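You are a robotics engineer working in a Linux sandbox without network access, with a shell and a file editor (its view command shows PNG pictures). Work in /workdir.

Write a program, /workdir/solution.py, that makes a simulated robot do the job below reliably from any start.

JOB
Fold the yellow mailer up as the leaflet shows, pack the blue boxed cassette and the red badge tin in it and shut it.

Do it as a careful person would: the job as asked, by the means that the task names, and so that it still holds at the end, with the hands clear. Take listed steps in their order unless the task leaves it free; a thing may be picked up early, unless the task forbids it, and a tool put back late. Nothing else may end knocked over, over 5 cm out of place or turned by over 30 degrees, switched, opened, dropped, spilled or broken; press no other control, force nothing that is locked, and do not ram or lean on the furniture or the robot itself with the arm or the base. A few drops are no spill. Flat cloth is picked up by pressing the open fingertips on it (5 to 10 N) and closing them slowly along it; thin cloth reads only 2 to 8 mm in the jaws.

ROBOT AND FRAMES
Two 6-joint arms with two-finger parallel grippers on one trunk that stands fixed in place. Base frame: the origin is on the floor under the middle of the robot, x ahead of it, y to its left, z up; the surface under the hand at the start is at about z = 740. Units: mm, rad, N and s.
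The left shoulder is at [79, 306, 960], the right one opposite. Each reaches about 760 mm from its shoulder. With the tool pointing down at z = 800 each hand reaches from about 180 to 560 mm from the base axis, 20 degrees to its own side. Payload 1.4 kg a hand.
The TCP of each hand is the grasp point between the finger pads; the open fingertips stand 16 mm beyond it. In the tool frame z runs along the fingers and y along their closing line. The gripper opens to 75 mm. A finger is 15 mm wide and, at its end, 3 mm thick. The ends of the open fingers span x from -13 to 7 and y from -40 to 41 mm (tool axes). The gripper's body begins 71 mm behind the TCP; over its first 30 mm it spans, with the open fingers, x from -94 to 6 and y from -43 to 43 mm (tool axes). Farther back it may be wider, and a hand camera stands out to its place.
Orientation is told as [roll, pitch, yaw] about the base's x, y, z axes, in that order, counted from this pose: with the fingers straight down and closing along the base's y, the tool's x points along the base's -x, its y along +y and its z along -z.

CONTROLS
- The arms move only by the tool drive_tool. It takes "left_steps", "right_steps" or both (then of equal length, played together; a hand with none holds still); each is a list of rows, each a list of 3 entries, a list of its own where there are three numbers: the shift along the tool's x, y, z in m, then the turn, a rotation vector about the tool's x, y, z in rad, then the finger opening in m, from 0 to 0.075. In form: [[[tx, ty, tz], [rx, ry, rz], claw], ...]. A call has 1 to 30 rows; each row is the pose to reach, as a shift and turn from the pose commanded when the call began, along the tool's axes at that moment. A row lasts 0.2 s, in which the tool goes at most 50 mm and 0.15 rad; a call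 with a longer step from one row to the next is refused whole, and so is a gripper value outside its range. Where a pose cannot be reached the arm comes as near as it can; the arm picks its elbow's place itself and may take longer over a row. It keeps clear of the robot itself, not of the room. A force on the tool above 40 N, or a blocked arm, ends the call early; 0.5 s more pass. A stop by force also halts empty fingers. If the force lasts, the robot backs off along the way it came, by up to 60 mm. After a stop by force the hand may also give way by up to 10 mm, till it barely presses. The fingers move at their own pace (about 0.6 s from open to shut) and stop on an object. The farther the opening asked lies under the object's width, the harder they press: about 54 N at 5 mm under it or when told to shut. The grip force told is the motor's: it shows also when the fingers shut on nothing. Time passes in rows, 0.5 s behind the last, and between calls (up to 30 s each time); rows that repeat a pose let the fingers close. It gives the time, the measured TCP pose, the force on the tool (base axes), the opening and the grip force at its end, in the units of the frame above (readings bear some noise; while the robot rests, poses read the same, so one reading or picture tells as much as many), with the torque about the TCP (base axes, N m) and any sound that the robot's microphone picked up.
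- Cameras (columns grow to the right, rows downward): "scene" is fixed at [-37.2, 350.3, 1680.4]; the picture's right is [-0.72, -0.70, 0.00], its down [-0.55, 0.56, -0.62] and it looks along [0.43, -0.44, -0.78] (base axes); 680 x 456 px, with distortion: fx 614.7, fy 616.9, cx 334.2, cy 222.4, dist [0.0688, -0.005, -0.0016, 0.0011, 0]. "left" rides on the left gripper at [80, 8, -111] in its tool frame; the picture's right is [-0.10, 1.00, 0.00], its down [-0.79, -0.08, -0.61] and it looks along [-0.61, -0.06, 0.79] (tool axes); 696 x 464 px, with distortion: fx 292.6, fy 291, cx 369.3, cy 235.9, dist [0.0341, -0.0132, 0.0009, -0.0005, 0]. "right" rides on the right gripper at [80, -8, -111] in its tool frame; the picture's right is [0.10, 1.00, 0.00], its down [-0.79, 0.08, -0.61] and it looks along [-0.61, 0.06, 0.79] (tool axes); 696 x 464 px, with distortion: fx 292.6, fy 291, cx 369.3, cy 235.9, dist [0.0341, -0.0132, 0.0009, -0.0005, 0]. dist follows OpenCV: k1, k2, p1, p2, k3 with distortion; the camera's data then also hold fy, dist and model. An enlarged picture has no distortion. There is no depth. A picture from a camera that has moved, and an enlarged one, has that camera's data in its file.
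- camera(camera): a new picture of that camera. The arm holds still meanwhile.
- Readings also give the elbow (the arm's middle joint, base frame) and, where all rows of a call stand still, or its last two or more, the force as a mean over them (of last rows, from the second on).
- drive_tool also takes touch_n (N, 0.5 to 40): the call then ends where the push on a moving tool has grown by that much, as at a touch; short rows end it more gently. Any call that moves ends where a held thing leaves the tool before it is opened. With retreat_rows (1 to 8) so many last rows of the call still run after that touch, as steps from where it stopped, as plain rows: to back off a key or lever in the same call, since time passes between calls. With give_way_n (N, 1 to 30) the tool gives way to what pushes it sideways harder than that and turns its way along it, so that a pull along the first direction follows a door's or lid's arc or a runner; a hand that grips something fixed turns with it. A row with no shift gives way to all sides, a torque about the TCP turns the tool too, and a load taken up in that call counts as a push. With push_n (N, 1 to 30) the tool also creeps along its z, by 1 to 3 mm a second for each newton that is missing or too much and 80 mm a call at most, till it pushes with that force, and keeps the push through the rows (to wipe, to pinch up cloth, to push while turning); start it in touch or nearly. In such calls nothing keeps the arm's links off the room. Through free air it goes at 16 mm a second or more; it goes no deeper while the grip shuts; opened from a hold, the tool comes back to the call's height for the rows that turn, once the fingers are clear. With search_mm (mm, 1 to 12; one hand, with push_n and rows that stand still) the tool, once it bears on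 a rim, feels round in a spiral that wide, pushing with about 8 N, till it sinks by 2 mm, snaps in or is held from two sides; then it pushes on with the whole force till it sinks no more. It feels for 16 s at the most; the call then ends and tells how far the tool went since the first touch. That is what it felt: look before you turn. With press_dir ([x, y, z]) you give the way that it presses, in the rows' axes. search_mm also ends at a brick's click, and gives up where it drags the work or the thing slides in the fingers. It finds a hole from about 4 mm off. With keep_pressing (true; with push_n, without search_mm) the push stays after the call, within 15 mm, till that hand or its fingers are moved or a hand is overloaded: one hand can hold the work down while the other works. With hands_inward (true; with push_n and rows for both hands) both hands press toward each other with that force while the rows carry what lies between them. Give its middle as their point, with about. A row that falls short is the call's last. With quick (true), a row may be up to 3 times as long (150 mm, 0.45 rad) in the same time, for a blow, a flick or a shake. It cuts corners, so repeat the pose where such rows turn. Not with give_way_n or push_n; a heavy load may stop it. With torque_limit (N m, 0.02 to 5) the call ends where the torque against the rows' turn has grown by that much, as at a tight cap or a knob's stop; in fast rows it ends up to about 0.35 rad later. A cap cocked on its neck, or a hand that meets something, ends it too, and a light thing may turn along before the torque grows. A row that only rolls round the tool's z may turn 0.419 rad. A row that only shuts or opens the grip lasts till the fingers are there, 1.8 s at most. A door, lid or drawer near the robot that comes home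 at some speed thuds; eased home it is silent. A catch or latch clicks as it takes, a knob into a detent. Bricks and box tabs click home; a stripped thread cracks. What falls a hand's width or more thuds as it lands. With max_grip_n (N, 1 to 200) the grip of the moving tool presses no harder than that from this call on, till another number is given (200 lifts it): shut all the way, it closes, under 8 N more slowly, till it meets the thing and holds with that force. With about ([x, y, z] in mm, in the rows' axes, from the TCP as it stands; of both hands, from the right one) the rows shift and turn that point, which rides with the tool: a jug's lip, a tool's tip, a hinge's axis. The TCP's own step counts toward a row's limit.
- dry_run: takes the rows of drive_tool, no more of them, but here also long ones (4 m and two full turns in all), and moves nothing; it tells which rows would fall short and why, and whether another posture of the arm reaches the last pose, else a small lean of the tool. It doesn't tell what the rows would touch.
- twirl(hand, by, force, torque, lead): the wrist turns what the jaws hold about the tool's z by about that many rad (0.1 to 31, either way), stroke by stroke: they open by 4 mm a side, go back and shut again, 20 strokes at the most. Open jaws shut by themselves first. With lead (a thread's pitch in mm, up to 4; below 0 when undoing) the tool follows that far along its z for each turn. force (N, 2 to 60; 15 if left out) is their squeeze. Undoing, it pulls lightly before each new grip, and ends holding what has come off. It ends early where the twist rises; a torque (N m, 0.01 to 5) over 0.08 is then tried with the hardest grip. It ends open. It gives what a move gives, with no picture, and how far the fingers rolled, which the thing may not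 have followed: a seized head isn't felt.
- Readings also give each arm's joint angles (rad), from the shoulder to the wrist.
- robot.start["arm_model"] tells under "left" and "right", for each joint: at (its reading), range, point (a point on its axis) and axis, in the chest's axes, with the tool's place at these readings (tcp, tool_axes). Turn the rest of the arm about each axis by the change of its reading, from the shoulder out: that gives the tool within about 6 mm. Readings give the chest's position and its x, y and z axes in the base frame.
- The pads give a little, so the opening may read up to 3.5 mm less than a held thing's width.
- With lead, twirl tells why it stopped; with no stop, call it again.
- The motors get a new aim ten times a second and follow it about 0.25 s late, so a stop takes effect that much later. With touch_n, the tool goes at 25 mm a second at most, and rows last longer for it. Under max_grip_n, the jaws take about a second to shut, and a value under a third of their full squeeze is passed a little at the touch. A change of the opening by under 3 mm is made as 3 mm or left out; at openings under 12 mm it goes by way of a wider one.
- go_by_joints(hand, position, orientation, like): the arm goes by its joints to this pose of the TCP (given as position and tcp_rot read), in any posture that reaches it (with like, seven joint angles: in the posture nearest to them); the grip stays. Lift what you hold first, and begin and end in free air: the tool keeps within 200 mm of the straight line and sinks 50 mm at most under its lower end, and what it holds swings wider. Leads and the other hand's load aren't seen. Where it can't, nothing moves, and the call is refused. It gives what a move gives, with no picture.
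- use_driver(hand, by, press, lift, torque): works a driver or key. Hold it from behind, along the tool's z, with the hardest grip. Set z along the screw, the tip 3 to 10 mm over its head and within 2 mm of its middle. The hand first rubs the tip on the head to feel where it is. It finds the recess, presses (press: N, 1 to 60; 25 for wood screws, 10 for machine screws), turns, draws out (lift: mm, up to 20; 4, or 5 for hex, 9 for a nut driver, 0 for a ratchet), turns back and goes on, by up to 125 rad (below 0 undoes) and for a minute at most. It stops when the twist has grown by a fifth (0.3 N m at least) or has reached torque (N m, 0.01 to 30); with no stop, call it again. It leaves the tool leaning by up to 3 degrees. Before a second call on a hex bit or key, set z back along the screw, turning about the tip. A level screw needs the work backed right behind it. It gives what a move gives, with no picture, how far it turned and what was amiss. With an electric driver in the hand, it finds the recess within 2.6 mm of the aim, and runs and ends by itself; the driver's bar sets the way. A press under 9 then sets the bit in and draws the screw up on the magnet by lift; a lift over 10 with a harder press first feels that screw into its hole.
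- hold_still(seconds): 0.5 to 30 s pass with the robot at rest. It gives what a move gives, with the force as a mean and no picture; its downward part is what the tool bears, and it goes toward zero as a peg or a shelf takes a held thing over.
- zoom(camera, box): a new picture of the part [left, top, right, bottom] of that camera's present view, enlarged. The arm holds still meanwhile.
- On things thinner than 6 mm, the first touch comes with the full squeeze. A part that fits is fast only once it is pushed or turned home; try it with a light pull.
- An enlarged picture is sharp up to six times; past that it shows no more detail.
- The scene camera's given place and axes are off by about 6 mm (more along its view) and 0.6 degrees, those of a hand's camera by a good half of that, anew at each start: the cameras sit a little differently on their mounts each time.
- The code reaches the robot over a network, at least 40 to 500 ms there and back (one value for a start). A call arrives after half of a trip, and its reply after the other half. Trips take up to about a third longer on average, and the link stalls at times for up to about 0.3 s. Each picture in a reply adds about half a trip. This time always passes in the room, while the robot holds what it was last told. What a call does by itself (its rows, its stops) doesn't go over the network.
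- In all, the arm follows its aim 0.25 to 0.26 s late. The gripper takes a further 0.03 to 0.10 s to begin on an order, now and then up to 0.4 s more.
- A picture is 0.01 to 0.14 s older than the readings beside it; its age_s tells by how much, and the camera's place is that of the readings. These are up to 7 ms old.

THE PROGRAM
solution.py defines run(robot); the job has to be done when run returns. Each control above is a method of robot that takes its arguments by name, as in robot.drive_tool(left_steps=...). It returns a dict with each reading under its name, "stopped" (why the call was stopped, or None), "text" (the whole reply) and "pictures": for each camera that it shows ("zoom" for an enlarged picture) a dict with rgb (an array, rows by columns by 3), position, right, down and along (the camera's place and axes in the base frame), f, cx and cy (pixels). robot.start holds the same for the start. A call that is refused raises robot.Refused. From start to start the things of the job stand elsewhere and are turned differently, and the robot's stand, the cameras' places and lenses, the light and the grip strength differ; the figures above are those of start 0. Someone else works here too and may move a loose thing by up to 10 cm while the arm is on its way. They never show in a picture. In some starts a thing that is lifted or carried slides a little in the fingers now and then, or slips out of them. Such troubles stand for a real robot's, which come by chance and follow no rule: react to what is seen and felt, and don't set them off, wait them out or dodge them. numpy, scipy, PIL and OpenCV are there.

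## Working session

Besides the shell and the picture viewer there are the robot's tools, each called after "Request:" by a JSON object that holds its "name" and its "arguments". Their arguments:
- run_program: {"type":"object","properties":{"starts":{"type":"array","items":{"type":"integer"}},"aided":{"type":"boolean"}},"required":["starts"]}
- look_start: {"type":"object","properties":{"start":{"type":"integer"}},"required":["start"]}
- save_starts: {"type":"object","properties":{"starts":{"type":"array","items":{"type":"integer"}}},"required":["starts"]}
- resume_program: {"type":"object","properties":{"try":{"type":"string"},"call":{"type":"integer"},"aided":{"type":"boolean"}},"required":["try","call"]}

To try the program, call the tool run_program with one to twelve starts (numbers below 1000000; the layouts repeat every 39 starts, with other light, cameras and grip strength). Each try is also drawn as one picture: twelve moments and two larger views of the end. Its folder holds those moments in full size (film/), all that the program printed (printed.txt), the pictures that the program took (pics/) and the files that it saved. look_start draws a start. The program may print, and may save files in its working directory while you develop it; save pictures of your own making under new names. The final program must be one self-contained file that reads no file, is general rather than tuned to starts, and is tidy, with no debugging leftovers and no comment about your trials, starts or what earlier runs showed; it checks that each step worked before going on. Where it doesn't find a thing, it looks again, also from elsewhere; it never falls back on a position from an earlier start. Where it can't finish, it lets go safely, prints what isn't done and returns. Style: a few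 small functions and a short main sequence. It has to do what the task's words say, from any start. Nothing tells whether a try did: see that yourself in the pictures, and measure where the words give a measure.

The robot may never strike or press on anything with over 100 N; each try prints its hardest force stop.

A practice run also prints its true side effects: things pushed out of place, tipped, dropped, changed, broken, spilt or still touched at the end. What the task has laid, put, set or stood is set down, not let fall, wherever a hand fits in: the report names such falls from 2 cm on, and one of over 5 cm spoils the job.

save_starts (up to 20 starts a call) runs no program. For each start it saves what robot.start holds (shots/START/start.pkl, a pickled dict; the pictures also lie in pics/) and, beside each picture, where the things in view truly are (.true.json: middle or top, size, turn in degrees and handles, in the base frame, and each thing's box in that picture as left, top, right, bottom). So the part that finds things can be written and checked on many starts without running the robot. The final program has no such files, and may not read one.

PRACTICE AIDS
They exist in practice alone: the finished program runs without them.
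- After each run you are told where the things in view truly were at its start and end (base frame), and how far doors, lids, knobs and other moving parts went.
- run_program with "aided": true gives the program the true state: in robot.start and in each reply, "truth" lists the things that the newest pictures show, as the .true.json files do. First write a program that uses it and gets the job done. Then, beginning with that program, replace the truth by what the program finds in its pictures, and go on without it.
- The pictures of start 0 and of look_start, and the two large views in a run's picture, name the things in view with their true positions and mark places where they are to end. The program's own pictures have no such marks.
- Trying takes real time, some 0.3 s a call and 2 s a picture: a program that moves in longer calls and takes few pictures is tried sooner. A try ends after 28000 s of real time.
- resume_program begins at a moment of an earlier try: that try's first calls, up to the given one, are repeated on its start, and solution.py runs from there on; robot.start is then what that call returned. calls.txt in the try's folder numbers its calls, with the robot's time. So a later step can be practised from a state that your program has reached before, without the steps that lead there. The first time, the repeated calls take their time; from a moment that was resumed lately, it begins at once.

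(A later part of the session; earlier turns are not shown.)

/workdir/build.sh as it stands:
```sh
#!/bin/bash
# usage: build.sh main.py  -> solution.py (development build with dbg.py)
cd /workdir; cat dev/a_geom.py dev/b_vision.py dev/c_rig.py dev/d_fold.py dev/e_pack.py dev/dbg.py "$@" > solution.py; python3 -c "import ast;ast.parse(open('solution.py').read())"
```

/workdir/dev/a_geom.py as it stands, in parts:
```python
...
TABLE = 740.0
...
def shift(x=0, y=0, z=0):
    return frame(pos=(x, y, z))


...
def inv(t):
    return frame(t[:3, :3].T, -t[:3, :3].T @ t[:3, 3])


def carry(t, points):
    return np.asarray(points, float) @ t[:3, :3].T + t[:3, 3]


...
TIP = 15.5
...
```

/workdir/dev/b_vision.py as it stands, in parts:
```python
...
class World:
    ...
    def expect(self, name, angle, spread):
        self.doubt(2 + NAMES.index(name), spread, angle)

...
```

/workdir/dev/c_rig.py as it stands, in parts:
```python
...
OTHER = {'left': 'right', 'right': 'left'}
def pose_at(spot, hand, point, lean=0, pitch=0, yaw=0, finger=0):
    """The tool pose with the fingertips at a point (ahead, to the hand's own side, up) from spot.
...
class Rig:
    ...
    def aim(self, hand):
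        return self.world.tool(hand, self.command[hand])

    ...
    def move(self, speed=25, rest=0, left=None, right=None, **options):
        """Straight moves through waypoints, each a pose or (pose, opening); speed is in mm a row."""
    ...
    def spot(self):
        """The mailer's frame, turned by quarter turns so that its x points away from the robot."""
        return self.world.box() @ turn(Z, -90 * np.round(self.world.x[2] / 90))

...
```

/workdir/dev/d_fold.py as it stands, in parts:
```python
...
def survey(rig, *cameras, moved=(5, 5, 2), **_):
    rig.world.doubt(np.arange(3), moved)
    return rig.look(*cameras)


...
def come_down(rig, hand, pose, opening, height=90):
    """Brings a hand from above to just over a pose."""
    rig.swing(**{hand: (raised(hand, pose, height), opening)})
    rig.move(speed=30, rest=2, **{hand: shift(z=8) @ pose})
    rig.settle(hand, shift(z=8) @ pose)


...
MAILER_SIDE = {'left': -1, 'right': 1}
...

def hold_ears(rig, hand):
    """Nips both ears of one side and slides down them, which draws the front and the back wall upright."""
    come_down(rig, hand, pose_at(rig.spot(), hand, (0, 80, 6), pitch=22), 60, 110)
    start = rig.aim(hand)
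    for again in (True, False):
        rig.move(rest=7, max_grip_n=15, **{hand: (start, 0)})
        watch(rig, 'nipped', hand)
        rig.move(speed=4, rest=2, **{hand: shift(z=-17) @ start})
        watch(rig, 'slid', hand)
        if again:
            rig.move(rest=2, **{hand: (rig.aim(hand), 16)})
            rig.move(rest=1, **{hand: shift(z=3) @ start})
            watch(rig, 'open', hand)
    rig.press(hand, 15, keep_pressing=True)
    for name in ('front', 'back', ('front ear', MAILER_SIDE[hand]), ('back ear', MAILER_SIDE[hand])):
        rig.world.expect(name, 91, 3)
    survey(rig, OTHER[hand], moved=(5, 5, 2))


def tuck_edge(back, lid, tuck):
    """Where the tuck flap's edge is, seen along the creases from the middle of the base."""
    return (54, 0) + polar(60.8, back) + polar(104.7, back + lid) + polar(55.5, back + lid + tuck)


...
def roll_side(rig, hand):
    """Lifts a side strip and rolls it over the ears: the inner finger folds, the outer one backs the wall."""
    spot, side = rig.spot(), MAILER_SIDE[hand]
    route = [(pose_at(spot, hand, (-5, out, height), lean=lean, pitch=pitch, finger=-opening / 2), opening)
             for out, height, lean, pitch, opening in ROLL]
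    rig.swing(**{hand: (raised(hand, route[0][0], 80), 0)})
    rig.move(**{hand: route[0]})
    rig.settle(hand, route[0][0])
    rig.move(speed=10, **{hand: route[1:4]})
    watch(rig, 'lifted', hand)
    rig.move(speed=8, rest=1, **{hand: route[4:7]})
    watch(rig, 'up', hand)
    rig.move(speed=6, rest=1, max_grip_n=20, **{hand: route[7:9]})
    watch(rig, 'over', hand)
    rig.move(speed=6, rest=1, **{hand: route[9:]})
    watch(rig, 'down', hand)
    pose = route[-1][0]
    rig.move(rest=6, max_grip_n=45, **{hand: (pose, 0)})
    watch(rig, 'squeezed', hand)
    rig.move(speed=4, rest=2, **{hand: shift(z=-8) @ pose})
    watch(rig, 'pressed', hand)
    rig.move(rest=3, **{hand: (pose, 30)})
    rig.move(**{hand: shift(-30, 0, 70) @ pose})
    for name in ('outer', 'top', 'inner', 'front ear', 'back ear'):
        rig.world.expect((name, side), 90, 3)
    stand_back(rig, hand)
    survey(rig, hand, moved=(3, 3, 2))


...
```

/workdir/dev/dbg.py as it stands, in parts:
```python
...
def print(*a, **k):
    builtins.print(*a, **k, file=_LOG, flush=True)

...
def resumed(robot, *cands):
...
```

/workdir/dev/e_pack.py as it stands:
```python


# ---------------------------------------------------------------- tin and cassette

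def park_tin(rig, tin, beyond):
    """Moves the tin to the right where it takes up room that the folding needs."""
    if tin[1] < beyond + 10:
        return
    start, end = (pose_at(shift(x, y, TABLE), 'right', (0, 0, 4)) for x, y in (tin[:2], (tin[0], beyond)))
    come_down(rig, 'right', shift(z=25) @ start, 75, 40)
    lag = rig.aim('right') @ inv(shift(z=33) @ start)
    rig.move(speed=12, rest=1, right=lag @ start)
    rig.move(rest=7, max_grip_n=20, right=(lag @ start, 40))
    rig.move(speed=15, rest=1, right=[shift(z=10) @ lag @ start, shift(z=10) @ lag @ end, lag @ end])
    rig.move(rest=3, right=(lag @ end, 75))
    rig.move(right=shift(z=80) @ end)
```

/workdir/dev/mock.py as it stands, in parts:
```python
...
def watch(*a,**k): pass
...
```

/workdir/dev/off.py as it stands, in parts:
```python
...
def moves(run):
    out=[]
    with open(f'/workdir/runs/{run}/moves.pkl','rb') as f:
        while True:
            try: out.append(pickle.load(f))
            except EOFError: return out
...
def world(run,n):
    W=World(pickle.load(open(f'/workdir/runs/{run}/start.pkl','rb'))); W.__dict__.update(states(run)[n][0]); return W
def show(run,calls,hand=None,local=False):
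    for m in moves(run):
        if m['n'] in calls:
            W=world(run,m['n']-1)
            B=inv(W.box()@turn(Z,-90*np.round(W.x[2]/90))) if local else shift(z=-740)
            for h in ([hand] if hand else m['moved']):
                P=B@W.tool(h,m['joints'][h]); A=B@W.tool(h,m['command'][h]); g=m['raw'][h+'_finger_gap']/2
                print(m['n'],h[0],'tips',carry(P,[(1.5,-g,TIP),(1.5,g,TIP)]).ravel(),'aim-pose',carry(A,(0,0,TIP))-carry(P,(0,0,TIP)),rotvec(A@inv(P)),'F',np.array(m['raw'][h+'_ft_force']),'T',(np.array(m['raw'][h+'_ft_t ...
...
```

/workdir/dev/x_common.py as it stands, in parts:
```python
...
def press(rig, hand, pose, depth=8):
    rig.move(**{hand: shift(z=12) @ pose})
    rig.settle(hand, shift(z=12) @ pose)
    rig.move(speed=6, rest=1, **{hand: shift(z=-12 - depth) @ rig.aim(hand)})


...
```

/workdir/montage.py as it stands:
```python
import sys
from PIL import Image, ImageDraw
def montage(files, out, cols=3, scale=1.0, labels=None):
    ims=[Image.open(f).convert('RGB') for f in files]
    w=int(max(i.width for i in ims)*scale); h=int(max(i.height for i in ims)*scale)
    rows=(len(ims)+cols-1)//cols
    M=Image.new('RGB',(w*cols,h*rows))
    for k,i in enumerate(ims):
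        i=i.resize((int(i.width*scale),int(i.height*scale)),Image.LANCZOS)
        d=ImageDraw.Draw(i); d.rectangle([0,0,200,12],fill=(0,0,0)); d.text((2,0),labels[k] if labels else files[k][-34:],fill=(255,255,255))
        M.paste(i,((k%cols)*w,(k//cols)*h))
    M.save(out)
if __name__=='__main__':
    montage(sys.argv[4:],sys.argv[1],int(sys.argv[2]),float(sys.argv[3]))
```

```bash
cd /workdir; cut -c1-300 runs/037_start1/log.txt
```

```text
resumed ('031_start1', 271) 1.0235563268947416
[277] bent r tips [-35. -48.  20. -35. -48.  20.] aim-pose [4. 4. 4.] F [ 2. -1. -2.] gap 0.0 front=80 back=69 lid=-25 front earR=137 back earR=92 innerR=23 front earL=57 back earL=86 [([387.0, -174.0, 741.0], -91.0, 0)]
[280] fit1 r found [132 252] box [ 380.9 -169.1  -90. ] err [-6.1  4.9  1. ] tilt 0 front 78/80 back 74/67! lid -24/-25 front earR 83/85 back earR 85/85 front earL 57/57 back earL 87/86 innerL 24/24
[290] fit2 l found [160 232] box [ 380.5 -167.3  -90.2] err [-6.5  5.7  0.8] tilt 0 front 78/92! back 67/67 lid -24/-25 front earR 83/98! back earR 85/85 front earL 57/57 back earL 87/86 innerL 24/24
[295] bent l tips [-36.  48.  20. -36.  48.  20.] aim-pose [ 0. -0. -0.] F [2. 1. 2.] gap 0.0 front=92 back=66 lid=-25 front earR=102 back earR=85 front earL=155 back earL=86 innerL=24 [([387.0, -173.0, 741.0], -91.0, 0)]
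[298] fit3 l found [211 307] box [ 380.4 -167.3  -90.3] err [-6.6  5.7  0.7] tilt 0 front 93/92 back 67/66 lid -24/-25 front earR 98/103! back earR 85/85 front earL 91/93 back earL 86/85 innerL 24/24
[304] fit4 lr found [525 838] box [ 379.2 -167.2  -90.3] err [-7.8  5.8  0.7] tilt 0 front earR 103/85! back earR 85/85 innerR 23/23 front earL 91/93 back earL 86/85 innerL 24/24
[309] nipped l tips [-0. 80. 12. -0. 83. 12.] aim-pose [-1.  0.  1.] F [ 2. -4.  0.] gap 2.6 front=88 back=66 lid=-25 front earR=85 back earR=85 innerR=23 front earL=88 back earL=88 innerL=24 [([386.0, -173.0, 742.0], -92.0, 0)]
[311] slid l tips [-0. 78.  5. -0. 81.  5.] aim-pose [-1.  2. -9.] F [-1. -2. 15.] gap 2.6 front=92 back=68 lid=-25 front earR=85 back earR=85 innerR=23 front earL=90 back earL=90 innerL=24 [([386.0, -172.0, 742.0], -92.0, 0)]
[314] open l tips [-2. 73. 12. -2. 88. 12.] aim-pose [2. 1. 5.] F [ 1.  0. -4.] gap 15.7 front=88 back=68 lid=-25 front earR=85 back earR=85 innerR=23 front earL=90 back earL=86 innerL=24 [([386.0, -172.0, 742.0], -92.0, 0)]
[316] nipped l tips [-3. 81. 11. -3. 83. 11.] aim-pose [ 3. -1.  3.] F [ 5. -8. -0.] gap 2.2 front=88 back=68 lid=-25 front earR=85 back earR=85 innerR=23 front earL=89 back earL=86 innerL=24 [([385.0, -171.0, 741.0], -93.0, 0)]
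[318] slid l tips [-3. 81.  5. -3. 84.  5.] aim-pose [ 2. -1. -9.] F [-6.  7. 15.] gap 2.2 front=90 back=68 lid=-25 front earR=85 back earR=85 innerR=23 front earL=89 back earL=86 innerL=24 [([385.0, -171.0, 742.0], -93.0, 0)]
[320] fit5 r found [201 350] box [ 377. -165.  -92.] err [-8.  6.  1.] tilt 0 front 91/90 back 91/68! lid -24/-25 front earR 85/85 back earR 85/85 innerR 23/23 front earL 91/89 back earL 91/86! innerL 24/24
[325] lifted r tips [  -7. -150.   49.   -7. -150.   49.] aim-pose [2. 4. 4.] F [ 2. -6. -4.] gap 0.0 front=90 back=68 front earR=85 back earR=85 outerR=27 topR=7 innerR=37 front earL=90 back earL=86 innerL=24 [([386.0, -171.0, 742.0], -93.0, 1)]
[327] up r tips [ -5. -84.  44.  -5. -57.  71.] aim-pose [ 0. -0. -1.] F [ 2. -2.  0.] gap 38.4 front=90 back=68 front earR=90 back earR=95 outerR=90 topR=48 innerR=36 front earL=90 back earL=86 innerL=24 [([391.0, -167.0, 741.0], -91.0, 0)]
[329] over r tips [ -1. -80.  36.  -2. -54.  44.] aim-pose [-4. -5. -6.] F [-4. -4. 14.] gap 27.2 front=90 back=68 front earR=90 back earR=93 outerR=90 topR=43 innerR=99 front earL=90 back earL=86 innerL=24 [([391.0, -167.0, 741.0], -91.0, 0)]
[331] down r tips [ -2. -81.  34.  -2. -55.  35.] aim-pose [ -3. -12.  -7.] F [-10.  -3.  26.] gap 25.9 front=90 back=68 front earR=89 back earR=89 outerR=89 topR=39 innerR=109 front earL=90 back earL=86 innerL=24 [([391.0, -167.0, 741.0], -91.0, 0)]
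[333] squeezed r tips [ -1. -82.  34.  -1. -58.  35.] aim-pose [ -4. -10.  -7.] F [-10.  -3.  25.] gap 24.6 front=90 back=68 front earR=90 back earR=89 outerR=89 topR=37 innerR=112 front earL=90 back earL=86 innerL=24 [([391.0, -167.0, 741.0], -91.0, 0)]
   [334] drive_tool: stopped in row 4 (right hand): the force on the tool passed its limit at 50 N (the readings are from after the stop); the commanded pose is now the measured one | 
FAILED stopped in row 4 (right hand): the force on the tool passed its limit at 50 N (the readings are from after the stop); the commanded pose is now the measured one
```

```bash
cd /workdir; python3 - <<'EOF'
s=open('dev/d_fold.py').read()
a=s.index("def hold_ears"); b=s.index("def tuck_edge(")
s=s[:a]+'''def hold_ears(rig, hand):
    """Nips the ears of one side and slides down them, which draws the back and the front wall upright."""
    starts = [pose_at(rig.spot(), hand, (ahead, 80, height), pitch=22) for ahead, height in ((18, 22), (-14, 18), (0, 14))]
    come_down(rig, hand, shift(z=-8) @ starts[0], 60, 110)
    lag = rig.aim(hand) @ inv(starts[0])
    for k, start in enumerate(starts):
        if k:
            rig.move(rest=2, **{hand: (rig.aim(hand), 24)})
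            rig.move(speed=12, rest=1, **{hand: lag @ start})
        rig.move(rest=7, max_grip_n=15, **{hand: (lag @ start, 0)})
        watch(rig, 'nipped', hand)
        rig.move(speed=4, rest=2, **{hand: shift(z=TABLE - 4 - carry(start, (0, 0, TIP))[2]) @ lag @ start})
        watch(rig, 'slid', hand)
    rig.press(hand, 15, keep_pressing=True)
    for name in ('front', 'back', ('front ear', MAILER_SIDE[hand]), ('back ear', MAILER_SIDE[hand])):
        rig.world.expect(name, 91, 3)
    survey(rig, OTHER[hand], moved=(5, 5, 2))


'''+s[b:]
s=s.replace("""    rig.move(speed=4, rest=2, **{hand: shift(z=-8) @ pose})
    watch(rig, 'pressed', hand)
""","""    if rig.gaps[hand] < 12:
        rig.move(speed=4, rest=2, **{hand: shift(z=-6) @ pose})
        watch(rig, 'pressed', hand)
""")
open('dev/d_fold.py','w').write(s)
EOF
cat > dev/x5.py <<'EOF'


def run(robot):
    rig, c = resumed(robot, ('037_start1', 304)); W = rig.world
    try:
        hold_ears(rig, 'left')
        roll_side(rig, 'right')
    except Failed as e:
        print('FAILED', e)
    rig.robot.hold_still(seconds=0.5)
EOF
./build.sh dev/x_common.py dev/x5.py
```

```text
(no output)
```

Request:
{"name": "resume_program", "arguments": {"try": "037_start1", "call": 304, "aided": true}}

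```text
start 1: the program ran to its end; ended at 637 s after 42 calls; force stops 0; side effects: tape mailer is still touched; tape mailer left front ear is still touched; tape mailer left back ear is still touched; tape mailer left side is still touched; picture: runs/038_start1/film.png
truly, at the start (base frame, mm): yellow mailer middle [380.0, -99.0, 741.0], turned -87.0 degrees; blue boxed cassette middle [346.0, 243.0, 783.0], turned -89.0 degrees; yellow mailer inside top [384.0, -98.0, 743.0], turned -87.0 degrees; red badge tin middle [313.0, -359.0, 749.0], turned 164.0 degrees; yellow mailer left front ear middle [290.0, 0.0, 741.0], turned to -0.0 degrees (shut 90.0, open 0.0); yellow mailer left wall top middle [371.0, 49.0, 741.0], turned to 0.0 degrees (shut 90.0, open 0.0); yellow mailer left inner wall middle [369.0, 82.0, 741.0], turned to 0.0 degrees (shut 90.0, open 0.0); yellow mailer left outer wall middle [373.0, 15.0, 741.0], turned to -0.0 degrees (shut 90.0, open 0.0); yellow mailer right front ear middle [303.0, -207.0, 741.0], turned to -0.0 degrees (shut 90.0, open 0.0); yellow mailer right outer wall middle [387.0, -213.0, 741.0], turned to -0.0 degrees (shut 90.0, open 0.0); yellow mailer right wall top middle [389.0, -246.0, 741.0], turned to 0.0 degrees (shut 90.0, open 0.0); yellow mailer front wall middle [296.0, -104.0, 741.0], turned to 0.0 degrees (shut 90.0, open 0.0); yellow mailer right inner wall middle [391.0, -280.0, 741.0], turned to 0.0 degrees (shut 90.0, open 0.0); yellow mailer left back ear middle [456.0, 10.0, 741.0], turned to 0.0 degrees (shut 90.0, open 0.0); yellow mailer right back ear middle [469.0, -197.0, 741.0], turned to 0.0 degrees (shut 90.0, open 0.0); cassette stand middle [346.0, 243.0, 750.0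], turned -89.0 degrees
truly, at the end (base frame, mm): yellow mailer middle [393.0, -168.0, 741.0], turned -92.0 degrees; blue boxed cassette middle [346.0, 243.0, 783.0], turned -89.0 degrees; red badge tin middle [313.0, -442.0, 749.0], turned 163.0 degrees; yellow mailer left front ear middle [366.0, -87.0, 770.0], turned to 89.1 degrees (shut 90.0, open 0.0); yellow mailer left back ear middle [425.0, -89.0, 770.0], turned to 89.1 degrees (shut 90.0, open 0.0); yellow mailer left outer wall middle [396.0, -54.0, 742.0], turned to 0.1 degrees (shut 90.0, open 0.0); yellow mailer left wall top middle [397.0, -20.0, 742.0], turned to -0.5 degrees (shut 90.0, open 0.0); yellow mailer front wall middle [340.0, -167.0, 772.0], turned to 91.4 degrees (shut 90.0, open 0.0); yellow mailer left inner wall middle [398.0, 11.0, 753.0], turned to 23.5 degrees (shut 90.0, open 0.0); yellow mailer back wall middle [447.0, -169.0, 772.0], turned to 90.4 degrees (shut 90.0, open 0.0); yellow mailer left lid wing middle [471.0, -76.0, 851.0], turned to 0.1 degrees (shut 90.0, open 0.0); yellow mailer lid middle [468.0, -170.0, 850.0], turned to -24.9 degrees (shut 90.0, open 0.0); yellow mailer right wall top middle [390.0, -289.0, 793.0], turned to 38.8 degrees (shut 90.0, open 0.0); yellow mailer right inner wall middle [390.0, -262.0, 809.0], turned to 65.0 degrees (shut 90.0, open 0.0); yellow mailer right front ear middle [361.0, -248.0, 770.0], turned to 87.6 degrees (shut 90.0, open 0.0); yellow mailer right back ear middle [421.0, -250.0, 770.0], turned to 86.8 degrees (shut 90.0, open 0.0)
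truly, parts that move: yellow mailer left front ear turns from 90 (shut) to 0 (open) degrees: -0 at the start, -0 to 155.4 on the way, 89.1 at the end; yellow mailer left wall top turns from 90 (shut) to 0 (open) degrees: 0 at the start, -0.5 to 0 on the way, -0.5 at the end; yellow mailer left inner wall turns from 90 (shut) to 0 (open) degrees: 0 at the start, 0 to 23.5 on the way, 23.5 at the end; yellow mailer left outer wall turns from 90 (shut) to 0 (open) degrees: -0 at the start, -0 to 1.5 on the way, 0.1 at the end; yellow mailer right front ear turns from 90 (shut) to 0 (open) degrees: -0 at the start, -0 to 141.3 on the way, 87.6 at the end; yellow mailer right outer wall turns from 90 (shut) to 0 (open) degrees: -0 at the start, -0 to 90.4 on the way, 51.3 at the end; yellow mailer right wall top turns from 90 (shut) to 0 (open) degrees: 0 at the start, 0 to 68.2 on the way, 38.8 at the end; yellow mailer front wall turns from 90 (shut) to 0 (open) degrees: 0 at the start, 0 to 92.7 on the way, 91.4 at the end
```

```bash
cd /workdir; cut -c1-300 runs/038_start1/log.txt
```

```text
resumed ('037_start1', 304) 0.5957878756115953
[309] nipped l tips [18. 80. 21. 18. 83. 21.] aim-pose [ 1. -3.  2.] F [-5.  7.  3.] gap 2.6 front=88 back=66 lid=-25 front earR=85 back earR=85 innerR=23 front earL=93 back earL=90 innerL=24 [([386.0, -170.0, 742.0], -92.0, 0)]
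[311] slid l tips [17. 80.  4. 17. 83.  4.] aim-pose [ 1. -2. -9.] F [-1. -2. 22.] gap 2.9 front=88 back=87 lid=-25 front earR=85 back earR=85 front earL=93 back earL=93 innerL=24 [([389.0, -169.0, 741.0], -95.0, 0)]
[315] nipped l tips [-16.  84.  13. -16.  86.  13.] aim-pose [ 2. -6.  6.] F [ 2. -4.  0.] gap 2.6 front=88 back=85 lid=-25 front earR=85 innerR=23 front earL=88 back earL=86 innerL=24 [([384.0, -167.0, 742.0], -94.0, 0)]
[317] slid l tips [-14.  85.   4. -14.  87.   4.] aim-pose [ 1. -7. -9.] F [-6.  8. 22.] gap 2.6 front=92 back=85 lid=-25 front earR=85 innerR=23 front earL=88 back earL=87 innerL=24 [([384.0, -168.0, 741.0], -94.0, 0)]
[321] nipped l tips [ 1. 82. 13.  1. 85. 13.] aim-pose [-0. -5.  2.] F [-4.  4.  2.] gap 2.6 front=88 back=84 lid=-25 front earR=85 innerR=23 front earL=87 back earL=86 innerL=24 [([387.0, -172.0, 742.0], -94.0, 0)]
[323] slid l tips [-0. 82.  5. -0. 84.  5.] aim-pose [ 1. -4. -9.] F [-3.  1. 22.] gap 2.6 front=93 back=90 lid=-25 front earR=85 innerR=23 front earL=88 back earL=88 innerL=24 [([387.0, -172.0, 741.0], -94.0, 0)]
[325] fit1 r found [258 347] box [ 379.1 -165.3  -92.4] err [-7.9  6.7  1.6] tilt 0 front 93/93 back 90/90 lid -24/-25 front earR 84/85 innerR 23/23 front earL 91/88 back earL 91/88 innerL 24/24
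[330] lifted r tips [  -8. -150.   49.   -8. -150.   49.] aim-pose [3. 4. 4.] F [ 2. -6. -3.] gap 0.0 front=92 back=90 front earR=86 back earR=85 outerR=24 topR=12 innerR=48 front earL=88 back earL=88 innerL=24 [([387.0, -172.0, 742.0], -93.0, 0)]
[332] up r tips [ -3. -86.  44.  -3. -59.  71.] aim-pose [-2.  1. -1.] F [ 1. -2.  3.] gap 38.4 front=92 back=90 back earR=90 outerR=90 topR=50 innerR=32 front earL=89 back earL=89 innerL=24 [([393.0, -168.0, 741.0], -91.0, 0)]
   [333] drive_tool: stopped in row 11 (right hand): the held thing left the tool; the commanded pose is now the measured one | 
[335] over r tips [  1. -81.  33.   0. -57.  40.] aim-pose [-6. -3. -3.] F [ 1.  0. -4.] gap 25.6 front=91 back=90 front earR=90 back earR=90 outerR=90 topR=65 innerR=85 front earL=89 back earL=89 innerL=24 [([393.0, -168.0, 741.0], -91.0, 0)]
[337] down r tips [  1. -81.  31.   0. -72.  31.] aim-pose [-5. -4. -3.] F [-6. -0.  7.] gap 9.6 front=91 back=90 front earR=90 back earR=90 outerR=90 topR=68 innerR=112 front earL=89 back earL=89 innerL=24 [([393.0, -168.0, 741.0], -91.0, 0)]
[339] squeezed r tips [  1. -82.  31.   1. -73.  31.] aim-pose [-6. -3. -3.] F [-5. -1.  6.] gap 8.6 front=91 back=90 front earR=90 back earR=90 outerR=90 topR=68 innerR=112 front earL=89 back earL=89 innerL=24 [([393.0, -168.0, 741.0], -91.0, 0)]
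[341] pressed r tips [ -1. -82.  28.  -1. -73.  28.] aim-pose [-4. -2. -6.] F [-8. -0. 27.] gap 8.6 front=91 back=90 front earR=90 back earR=90 outerR=90 topR=68 innerR=112 front earL=89 back earL=89 innerL=24 [([393.0, -168.0, 741.0], -91.0, 0)]
[345] fit3 r found 0 box [ 379.1 -165.3  -92.4] err [-13.9   2.7  -0.4] tilt 0 front 93/91 back 90/90 lid -24/-25 front earR 90/88 topR 90/39! innerR 90/65! front earL 91/89 back earL 91/89 innerL 24/24
```

```bash
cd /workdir
cat > dev/x5.py <<'EOF'


def run(robot):
    rig, c = resumed(robot, ('038_start1', 339)); W = rig.world
    hand = 'right'; spot = rig.spot()
    def at(ahead, height, pitch, out=80):
        return pose_at(spot, hand, (ahead, out, height), pitch=pitch)
    try:
        rig.move(rest=3, right=(at(-5, 34, 25), 16))
        watch(rig, 'loose', hand)
        rig.move(rest=8, max_grip_n=8, right=(at(-5, 34, 25), 0))
        watch(rig, 'light', hand)
        rig.move(speed=4, rest=2, right=at(-5, 14, 25))
        watch(rig, 'slid', hand)
        rig.move(speed=6, rest=2, right=at(28, 16, 40))
        watch(rig, 'pitched', hand)
        rig.move(speed=4, rest=2, right=at(28, 2, 40))
        watch(rig, 'lower', hand)
        rig.move(speed=4, rest=2, right=at(28, 2, 45))
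        watch(rig, 'lower', hand)
        rig.robot.zoom(camera='left', box=[150, 0, 550, 266])
        rig.move(rest=3, right=(at(28, 10, 40), 30))
        watch(rig, 'open', hand)
    except Failed as e:
        print('FAILED', e)
    rig.robot.hold_still(seconds=0.5)
EOF
./build.sh dev/x_common.py dev/x5.py
```

```text
(no output)
```

Request:
{"name": "resume_program", "arguments": {"try": "038_start1", "call": 339, "aided": true}}

```text
start 1: the program ran to its end; ended at 644 s after 12 calls; force stops 1, the hardest at 42 N; side effects: tape mailer is still touched; tape mailer left front ear is still touched; tape mailer left back ear is still touched; tape mailer right side is still touched; tape mailer right inner is still touched; tape mailer left side is still touched; picture: runs/039_start1/film.png
truly, at the start (base frame, mm): yellow mailer middle [380.0, -99.0, 741.0], turned -87.0 degrees; blue boxed cassette middle [346.0, 243.0, 783.0], turned -89.0 degrees; yellow mailer inside top [384.0, -98.0, 743.0], turned -87.0 degrees; red badge tin middle [313.0, -359.0, 749.0], turned 164.0 degrees; yellow mailer left front ear middle [290.0, 0.0, 741.0], turned to -0.0 degrees (shut 90.0, open 0.0); yellow mailer left wall top middle [371.0, 49.0, 741.0], turned to 0.0 degrees (shut 90.0, open 0.0); yellow mailer left inner wall middle [369.0, 82.0, 741.0], turned to 0.0 degrees (shut 90.0, open 0.0); yellow mailer left outer wall middle [373.0, 15.0, 741.0], turned to -0.0 degrees (shut 90.0, open 0.0); yellow mailer right front ear middle [303.0, -207.0, 741.0], turned to -0.0 degrees (shut 90.0, open 0.0); yellow mailer right outer wall middle [387.0, -213.0, 741.0], turned to -0.0 degrees (shut 90.0, open 0.0); yellow mailer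 right wall top middle [389.0, -246.0, 741.0], turned to 0.0 degrees (shut 90.0, open 0.0); yellow mailer front wall middle [296.0, -104.0, 741.0], turned to 0.0 degrees (shut 90.0, open 0.0); yellow mailer right inner wall middle [391.0, -280.0, 741.0], turned to 0.0 degrees (shut 90.0, open 0.0); yellow mailer left back ear middle [456.0, 10.0, 741.0], turned to 0.0 degrees (shut 90.0, open 0.0); yellow mailer right back ear middle [469.0, -197.0, 741.0], turned to 0.0 degrees (shut 90.0, open 0.0); cassette stand middle [346.0, 243.0, 750.0], turned -89.0 degrees
truly, at the end (base frame, mm): yellow mailer middle [399.0, -169.0, 743.0], turned -90.0 degrees; blue boxed cassette middle [346.0, 243.0, 783.0], turned -89.0 degrees; yellow mailer inside top [403.0, -169.0, 745.0], turned -90.0 degrees; red badge tin middle [313.0, -442.0, 749.0], turned 163.0 degrees; yellow mailer right outer wall middle [399.0, -253.0, 774.0], turned to 90.0 degrees (shut 90.0, open 0.0); yellow mailer right inner wall middle [399.0, -246.0, 776.0], turned to 110.0 degrees (shut 90.0, open 0.0); yellow mailer left front ear middle [368.0, -90.0, 771.0], turned to 89.5 degrees (shut 90.0, open 0.0); yellow mailer right front ear middle [369.0, -250.0, 771.0], turned to 89.5 degrees (shut 90.0, open 0.0); yellow mailer right back ear middle [429.0, -249.0, 773.0], turned to 89.5 degrees (shut 90.0, open 0.0); yellow mailer left back ear middle [428.0, -89.0, 773.0], turned to 89.9 degrees (shut 90.0, open 0.0); yellow mailer left outer wall middle [398.0, -55.0, 743.0], turned to 0.4 degrees (shut 90.0, open 0.0); yellow mailer right wall top middle [398.0, -249.0, 805.0], turned to 70.1 degrees (shut 90.0, open 0.0); yellow mailer left wall top middle [398.0, -22.0, 744.0], turned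 to -0.5 degrees (shut 90.0, open 0.0); yellow mailer front wall middle [345.0, -170.0, 772.0], turned to 91.4 degrees (shut 90.0, open 0.0); yellow mailer back wall middle [452.0, -169.0, 775.0], turned to 90.6 degrees (shut 90.0, open 0.0); yellow mailer left inner wall middle [397.0, 9.0, 756.0], turned to 23.5 degrees (shut 90.0, open 0.0)
truly, parts that move: yellow mailer left front ear turns from 90 (shut) to 0 (open) degrees: -0 at the start, -0 to 92.9 on the way, 89.5 at the end; yellow mailer left wall top turns from 90 (shut) to 0 (open) degrees: 0 at the start, -0.5 to 0 on the way, -0.5 at the end; yellow mailer left inner wall turns from 90 (shut) to 0 (open) degrees: 0 at the start, 0 to 23.5 on the way, 23.5 at the end; yellow mailer left outer wall turns from 90 (shut) to 0 (open) degrees: -0 at the start, -0 to 1.5 on the way, 0.4 at the end; yellow mailer right front ear turns from 90 (shut) to 0 (open) degrees: -0 at the start, -0 to 90 on the way, 89.5 at the end; yellow mailer right outer wall turns from 90 (shut) to 0 (open) degrees: -0 at the start, -0 to 90.4 on the way, 90 at the end; yellow mailer right wall top turns from 90 (shut) to 0 (open) degrees: 0 at the start, 0 to 70.1 on the way, 70.1 at the end; yellow mailer front wall turns from 90 (shut) to 0 (open) degrees: 0 at the start, 0 to 92.7 on the way, 91.4 at the end
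```

```bash
cd /workdir; cut -c1-300 runs/039_start1/log.txt;  p=runs/039_start1/pics; python3 montage.py /tmp/m.jpg 3 0.7 $(ls $p/*.png | tail -6)
```

```text
resumed ('038_start1', 339) 0.4694224054214085
[341] loose r tips [ -2. -84.  40.  -2. -68.  40.] aim-pose [-3. -4. -6.] F [ 1.  3. -5.] gap 15.7 front=91 back=90 front earR=90 back earR=89 outerR=89 topR=61 innerR=106 front earL=89 back earL=89 innerL=24 [([393.0, -168.0, 741.0], -92.0, 0)]
[343] light r tips [ -2. -82.  40.  -2. -73.  40.] aim-pose [-3. -3. -6.] F [ 2.  1. -0.] gap 8.6 front=91 back=90 front earR=90 back earR=90 outerR=90 topR=62 innerR=118 front earL=89 back earL=89 innerL=24 [([393.0, -168.0, 741.0], -92.0, 0)]
[345] slid r tips [ -2. -83.  26.  -2. -74.  26.] aim-pose [ -3.  -2. -12.] F [-7.  2. 28.] gap 9.0 front=91 back=90 front earR=90 back earR=90 outerR=90 topR=63 innerR=117 front earL=89 back earL=89 innerL=24 [([393.0, -168.0, 741.0], -92.0, 0)]
[347] pitched r tips [ 14. -83.  17.  14. -74.  17.] aim-pose [14. -1. -1.] F [-10.   2.  17.] gap 8.6 front=91 back=90 front earR=90 back earR=90 outerR=90 topR=64 innerR=116 front earL=89 back earL=89 innerL=24 [([396.0, -169.0, 741.0], -91.0, 0)]
[349] lower r tips [ 23. -83.   8.  23. -74.   8.] aim-pose [ 5. -1. -6.] F [-12.  -0.  24.] gap 9.0 front=91 back=90 front earR=90 back earR=90 outerR=90 topR=65 innerR=115 front earL=89 back earL=90 innerL=24 [([399.0, -169.0, 741.0], -90.0, 0)]
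   [350] drive_tool: stopped in row 5 (right hand): the force on the tool passed its limit at 42 N (the readings are from after the stop); the commanded pose is now the measured one | 
FAILED stopped in row 5 (right hand): the force on the tool passed its limit at 42 N (the readings are from after the stop); the commanded pose is now the measured one
```

```bash
cd /workdir; ls runs/039_start1/film | tail -3; p=runs/039_start1/pics;  python3 montage.py /tmp/m.jpg 2 1.0 $(ls $p/*.png | tail -2) $(ls runs/039_start1/film/* | tail -2); cat > /tmp/s.py <<'EOF'
exec(open('/workdir/dev/off.py').read())
show('039_start1', range(339,352), 'right', True)
for m in moves('039_start1'): print(m['n'], m['raw']['right_grasp_force'], m['raw']['right_finger_gap'])
EOF
python3 /tmp/s.py | cut -c1-220
```

```text
09_636s.png
10_644s.png
11_644s.png
340 r tips [ -1.5 -83.5  39.7  -1.7 -67.8  40. ] aim-pose [-3.4 -4.3 -5.9] [-1.3  0.9 -0.6] F [ 0.6  2.7 -4.9] T [ -5. -13.   0.] 
342 r tips [ -2.3 -81.8  40.3  -2.4 -73.2  40.4] aim-pose [-2.7 -2.5 -6.4] [-0.6  0.5 -0.9] F [ 1.7  0.9 -0.2] T [-11. -16.  19.] 
344 r tips [ -1.6 -82.9  26.4  -1.8 -73.9  26.4] aim-pose [ -3.3  -1.7 -12.5] [ 0.   0.7 -1.3] F [-7.3  2.  28.4] T [-10.   1.  16.] 
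346 r tips [ 14.1 -83.1  16.7  13.8 -74.5  16.6] aim-pose [14.  -1.3 -0.6] [ 0.3 -3.8 -1.7] F [-9.8  1.6 16.9] T [-1. 32. 21.] 
348 r tips [ 22.9 -83.2   8.   22.6 -74.2   8. ] aim-pose [ 5.2 -1.4 -6. ] [ 0.5 -1.3 -2. ] F [-11.7  -0.2  24.1] T [-1. 17. 33.] 
340 0.7 15.7
342 21.4 8.6
344 24.0 9.0
346 22.6 8.6
348 23.2 9.0
```

View /tmp/m.jpg

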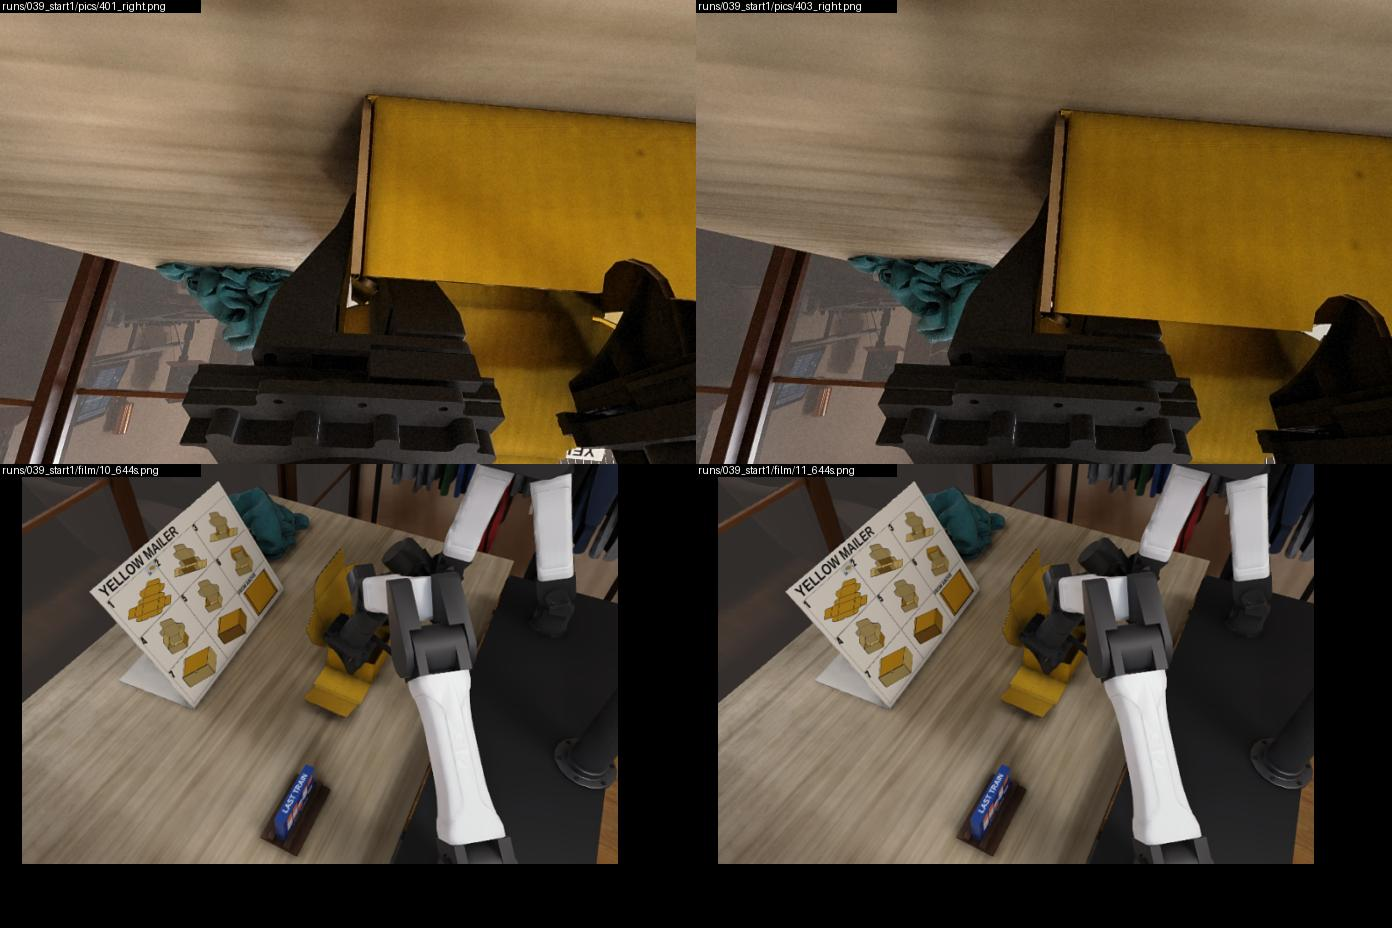

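```bash
cd /workdir; cat > dev/x5.py <<'EOF'


def run(robot):
    rig, c = resumed(robot, ('038_start1', 332)); W = rig.world
    hand = 'right'; spot = rig.spot() @ shift(y=2)
    try:
        for out, height, lean, opening in ((52, 58, 35, 40), (49, 45, 25, 40), (53, 31, 15, 33), (60, 20, 7, 25), (67, 14, 2, 18), (71, 10, 0, 14), (75, 7, 0, 0)):
            pose = pose_at(spot, hand, (-2, out, height), lean=lean, pitch=25, finger=-max(opening, 10) / 2)
            rig.move(speed=6, rest=1 if opening else 6, max_grip_n=20, right=(pose, opening))
            watch(rig, 'step', hand)
        rig.move(rest=3, right=(pose, 30))
        watch(rig, 'open', hand)
    except Failed as e:
        print('FAILED', e)
    rig.robot.hold_still(seconds=0.5)
EOF
./build.sh dev/x_common.py dev/x5.py
```

```text
(no output)
```

Request:
{"name": "resume_program", "arguments": {"try": "038_start1", "call": 332, "aided": true}}

```text
start 1: the program crashed; ended at 628 s after 8 calls; force stops 0; side effects: tape mailer is still touched; tape mailer left front ear is still touched; tape mailer left back ear is still touched; tape mailer right side is still touched; tape mailer right inner is still touched; tape mailer left side is still touched; picture: runs/040_start1/film.png
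truly, at the start (base frame, mm): yellow mailer middle [380.0, -99.0, 741.0], turned -87.0 degrees; blue boxed cassette middle [346.0, 243.0, 783.0], turned -89.0 degrees; yellow mailer inside top [384.0, -98.0, 743.0], turned -87.0 degrees; red badge tin middle [313.0, -359.0, 749.0], turned 164.0 degrees; yellow mailer left front ear middle [290.0, 0.0, 741.0], turned to -0.0 degrees (shut 90.0, open 0.0); yellow mailer left wall top middle [371.0, 49.0, 741.0], turned to 0.0 degrees (shut 90.0, open 0.0); yellow mailer left inner wall middle [369.0, 82.0, 741.0], turned to 0.0 degrees (shut 90.0, open 0.0); yellow mailer left outer wall middle [373.0, 15.0, 741.0], turned to -0.0 degrees (shut 90.0, open 0.0); yellow mailer right front ear middle [303.0, -207.0, 741.0], turned to -0.0 degrees (shut 90.0, open 0.0); yellow mailer right outer wall middle [387.0, -213.0, 741.0], turned to -0.0 degrees (shut 90.0, open 0.0); yellow mailer right wall top middle [389.0, -246.0, 741.0], turned to 0.0 degrees (shut 90.0, open 0.0); yellow mailer front wall middle [296.0, -104.0, 741.0], turned to 0.0 degrees (shut 90.0, open 0.0); yellow mailer right inner wall middle [391.0, -280.0, 741.0], turned to 0.0 degrees (shut 90.0, open 0.0); yellow mailer left back ear middle [456.0, 10.0, 741.0], turned to 0.0 degrees (shut 90.0, open 0.0); yellow mailer right back ear middle [469.0, -197.0, 741.0], turned to 0.0 degrees (shut 90.0, open 0.0); cassette stand middle [346.0, 243.0, 750.0], turned -89.0 degrees
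truly, at the end (base frame, mm): yellow mailer middle [394.0, -167.0, 741.0], turned -91.0 degrees; blue boxed cassette middle [346.0, 243.0, 783.0], turned -89.0 degrees; yellow mailer inside top [398.0, -167.0, 743.0], turned -91.0 degrees; red badge tin middle [313.0, -442.0, 749.0], turned 163.0 degrees; yellow mailer right wall top middle [392.0, -247.0, 804.0], turned to 66.3 degrees (shut 90.0, open 0.0); yellow mailer left front ear middle [366.0, -86.0, 770.0], turned to 89.2 degrees (shut 90.0, open 0.0); yellow mailer right outer wall middle [392.0, -250.0, 772.0], turned to 90.4 degrees (shut 90.0, open 0.0); yellow mailer right inner wall middle [393.0, -224.0, 782.0], turned to 73.2 degrees (shut 90.0, open 0.0); yellow mailer right front ear middle [363.0, -246.0, 770.0], turned to 89.9 degrees (shut 90.0, open 0.0); yellow mailer left back ear middle [425.0, -87.0, 771.0], turned to 89.3 degrees (shut 90.0, open 0.0); yellow mailer left outer wall middle [396.0, -53.0, 742.0], turned to 0.1 degrees (shut 90.0, open 0.0); yellow mailer right back ear middle [422.0, -248.0, 771.0], turned to 89.9 degrees (shut 90.0, open 0.0); yellow mailer left wall top middle [396.0, -19.0, 742.0], turned to -0.5 degrees (shut 90.0, open 0.0); yellow mailer front wall middle [340.0, -166.0, 772.0], turned to 91.4 degrees (shut 90.0, open 0.0); yellow mailer left inner wall middle [397.0, 12.0, 753.0], turned to 23.5 degrees (shut 90.0, open 0.0); yellow mailer right lid wing middle [467.0, -263.0, 851.0], turned to 1.2 degrees (shut 90.0, open 0.0)
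truly, parts that move: yellow mailer left front ear turns from 90 (shut) to 0 (open) degrees: -0 at the start, -0 to 92.9 on the way, 89.2 at the end; yellow mailer left wall top turns from 90 (shut) to 0 (open) degrees: 0 at the start, -0.5 to 0 on the way, -0.5 at the end; yellow mailer left inner wall turns from 90 (shut) to 0 (open) degrees: 0 at the start, 0 to 23.5 on the way, 23.5 at the end; yellow mailer left outer wall turns from 90 (shut) to 0 (open) degrees: -0 at the start, -0 to 1.5 on the way, 0.1 at the end; yellow mailer right front ear turns from 90 (shut) to 0 (open) degrees: -0 at the start, -0 to 90 on the way, 89.9 at the end; yellow mailer right outer wall turns from 90 (shut) to 0 (open) degrees: -0 at the start, -0 to 90.4 on the way, 90.4 at the end; yellow mailer right wall top turns from 90 (shut) to 0 (open) degrees: 0 at the start, 0 to 66.3 on the way, 66.3 at the end; yellow mailer front wall turns from 90 (shut) to 0 (open) degrees: 0 at the start, 0 to 92.7 on the way, 91.4 at the end
Traceback (most recent call last):
  File "solution.py", line 1322, in run
    rig.move(speed=6, rest=1 if opening else 6, max_grip_n=20, right=(pose, opening))
    ~~~~~~~~^^^^^^^^^^^^^^^^^^^^^^^^^^^^^^^^^^^^^^^^^^^^^^^^^^^^^^^^^^^^^^^^^^^^^^^^^
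  File "solution.py", line 596, in move
    return self.play({h: t + t[-1:] * rest for h, t in tracks.items()}, **options)
           ~~~~~~~~~^^^^^^^^^^^^^^^^^^^^^^^^^^^^^^^^^^^^^^^^^^^^^^^^^^^^^^^^^^^^^^
  File "solution.py", line 1193, in _p
    out = _play(self, tracks, **o)
  File "solution.py", line 565, in play
    self.note(self.robot.drive_tool(**steps, **options))
              ~~~~~~~~~~~~~~~~~~~~~^^^^^^^^^^^^^^^^^^^^
  File "solution.py", line 1137, in call
    r = getattr(self._r, name)(**kw)
Refused: row 1 steps farther than a row can; nothing moved
```

```bash
cd /workdir; cut -c1-300 runs/040_start1/log.txt
```

```text
resumed ('038_start1', 332) 0.6024525986206353
[334] step r tips [ -1. -85.  49.  -1. -67.  84.] aim-pose [ -1.  10. -20.] F [-3.  1.  4.] gap 38.4 front=92 front earR=89 back earR=89 outerR=87 topR=29 innerR=26 front earL=89 back earL=89 innerL=24 [([393.0, -168.0, 741.0], -91.0, 0)]
[336] step r tips [  2. -81.  47.   1. -59.  78.] aim-pose [ -3.   5. -26.] F [ 2. -7. -1.] gap 38.4 front=92 front earR=90 back earR=90 outerR=90 topR=37 innerR=29 front earL=89 back earL=89 innerL=24 [([393.0, -168.0, 741.0], -91.0, 0)]
[338] step r tips [  4. -79.  43.   4. -56.  66.] aim-pose [ -6.   1. -28.] F [-1. -9.  4.] gap 33.0 front=92 front earR=90 back earR=90 outerR=90 topR=58 innerR=40 front earL=89 back earL=89 innerL=24 [([393.0, -167.0, 741.0], -91.0, 0)]
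   [339] drive_tool: stopped in row 4 (right hand): the held thing left the tool; the commanded pose is now the measured one | 
```

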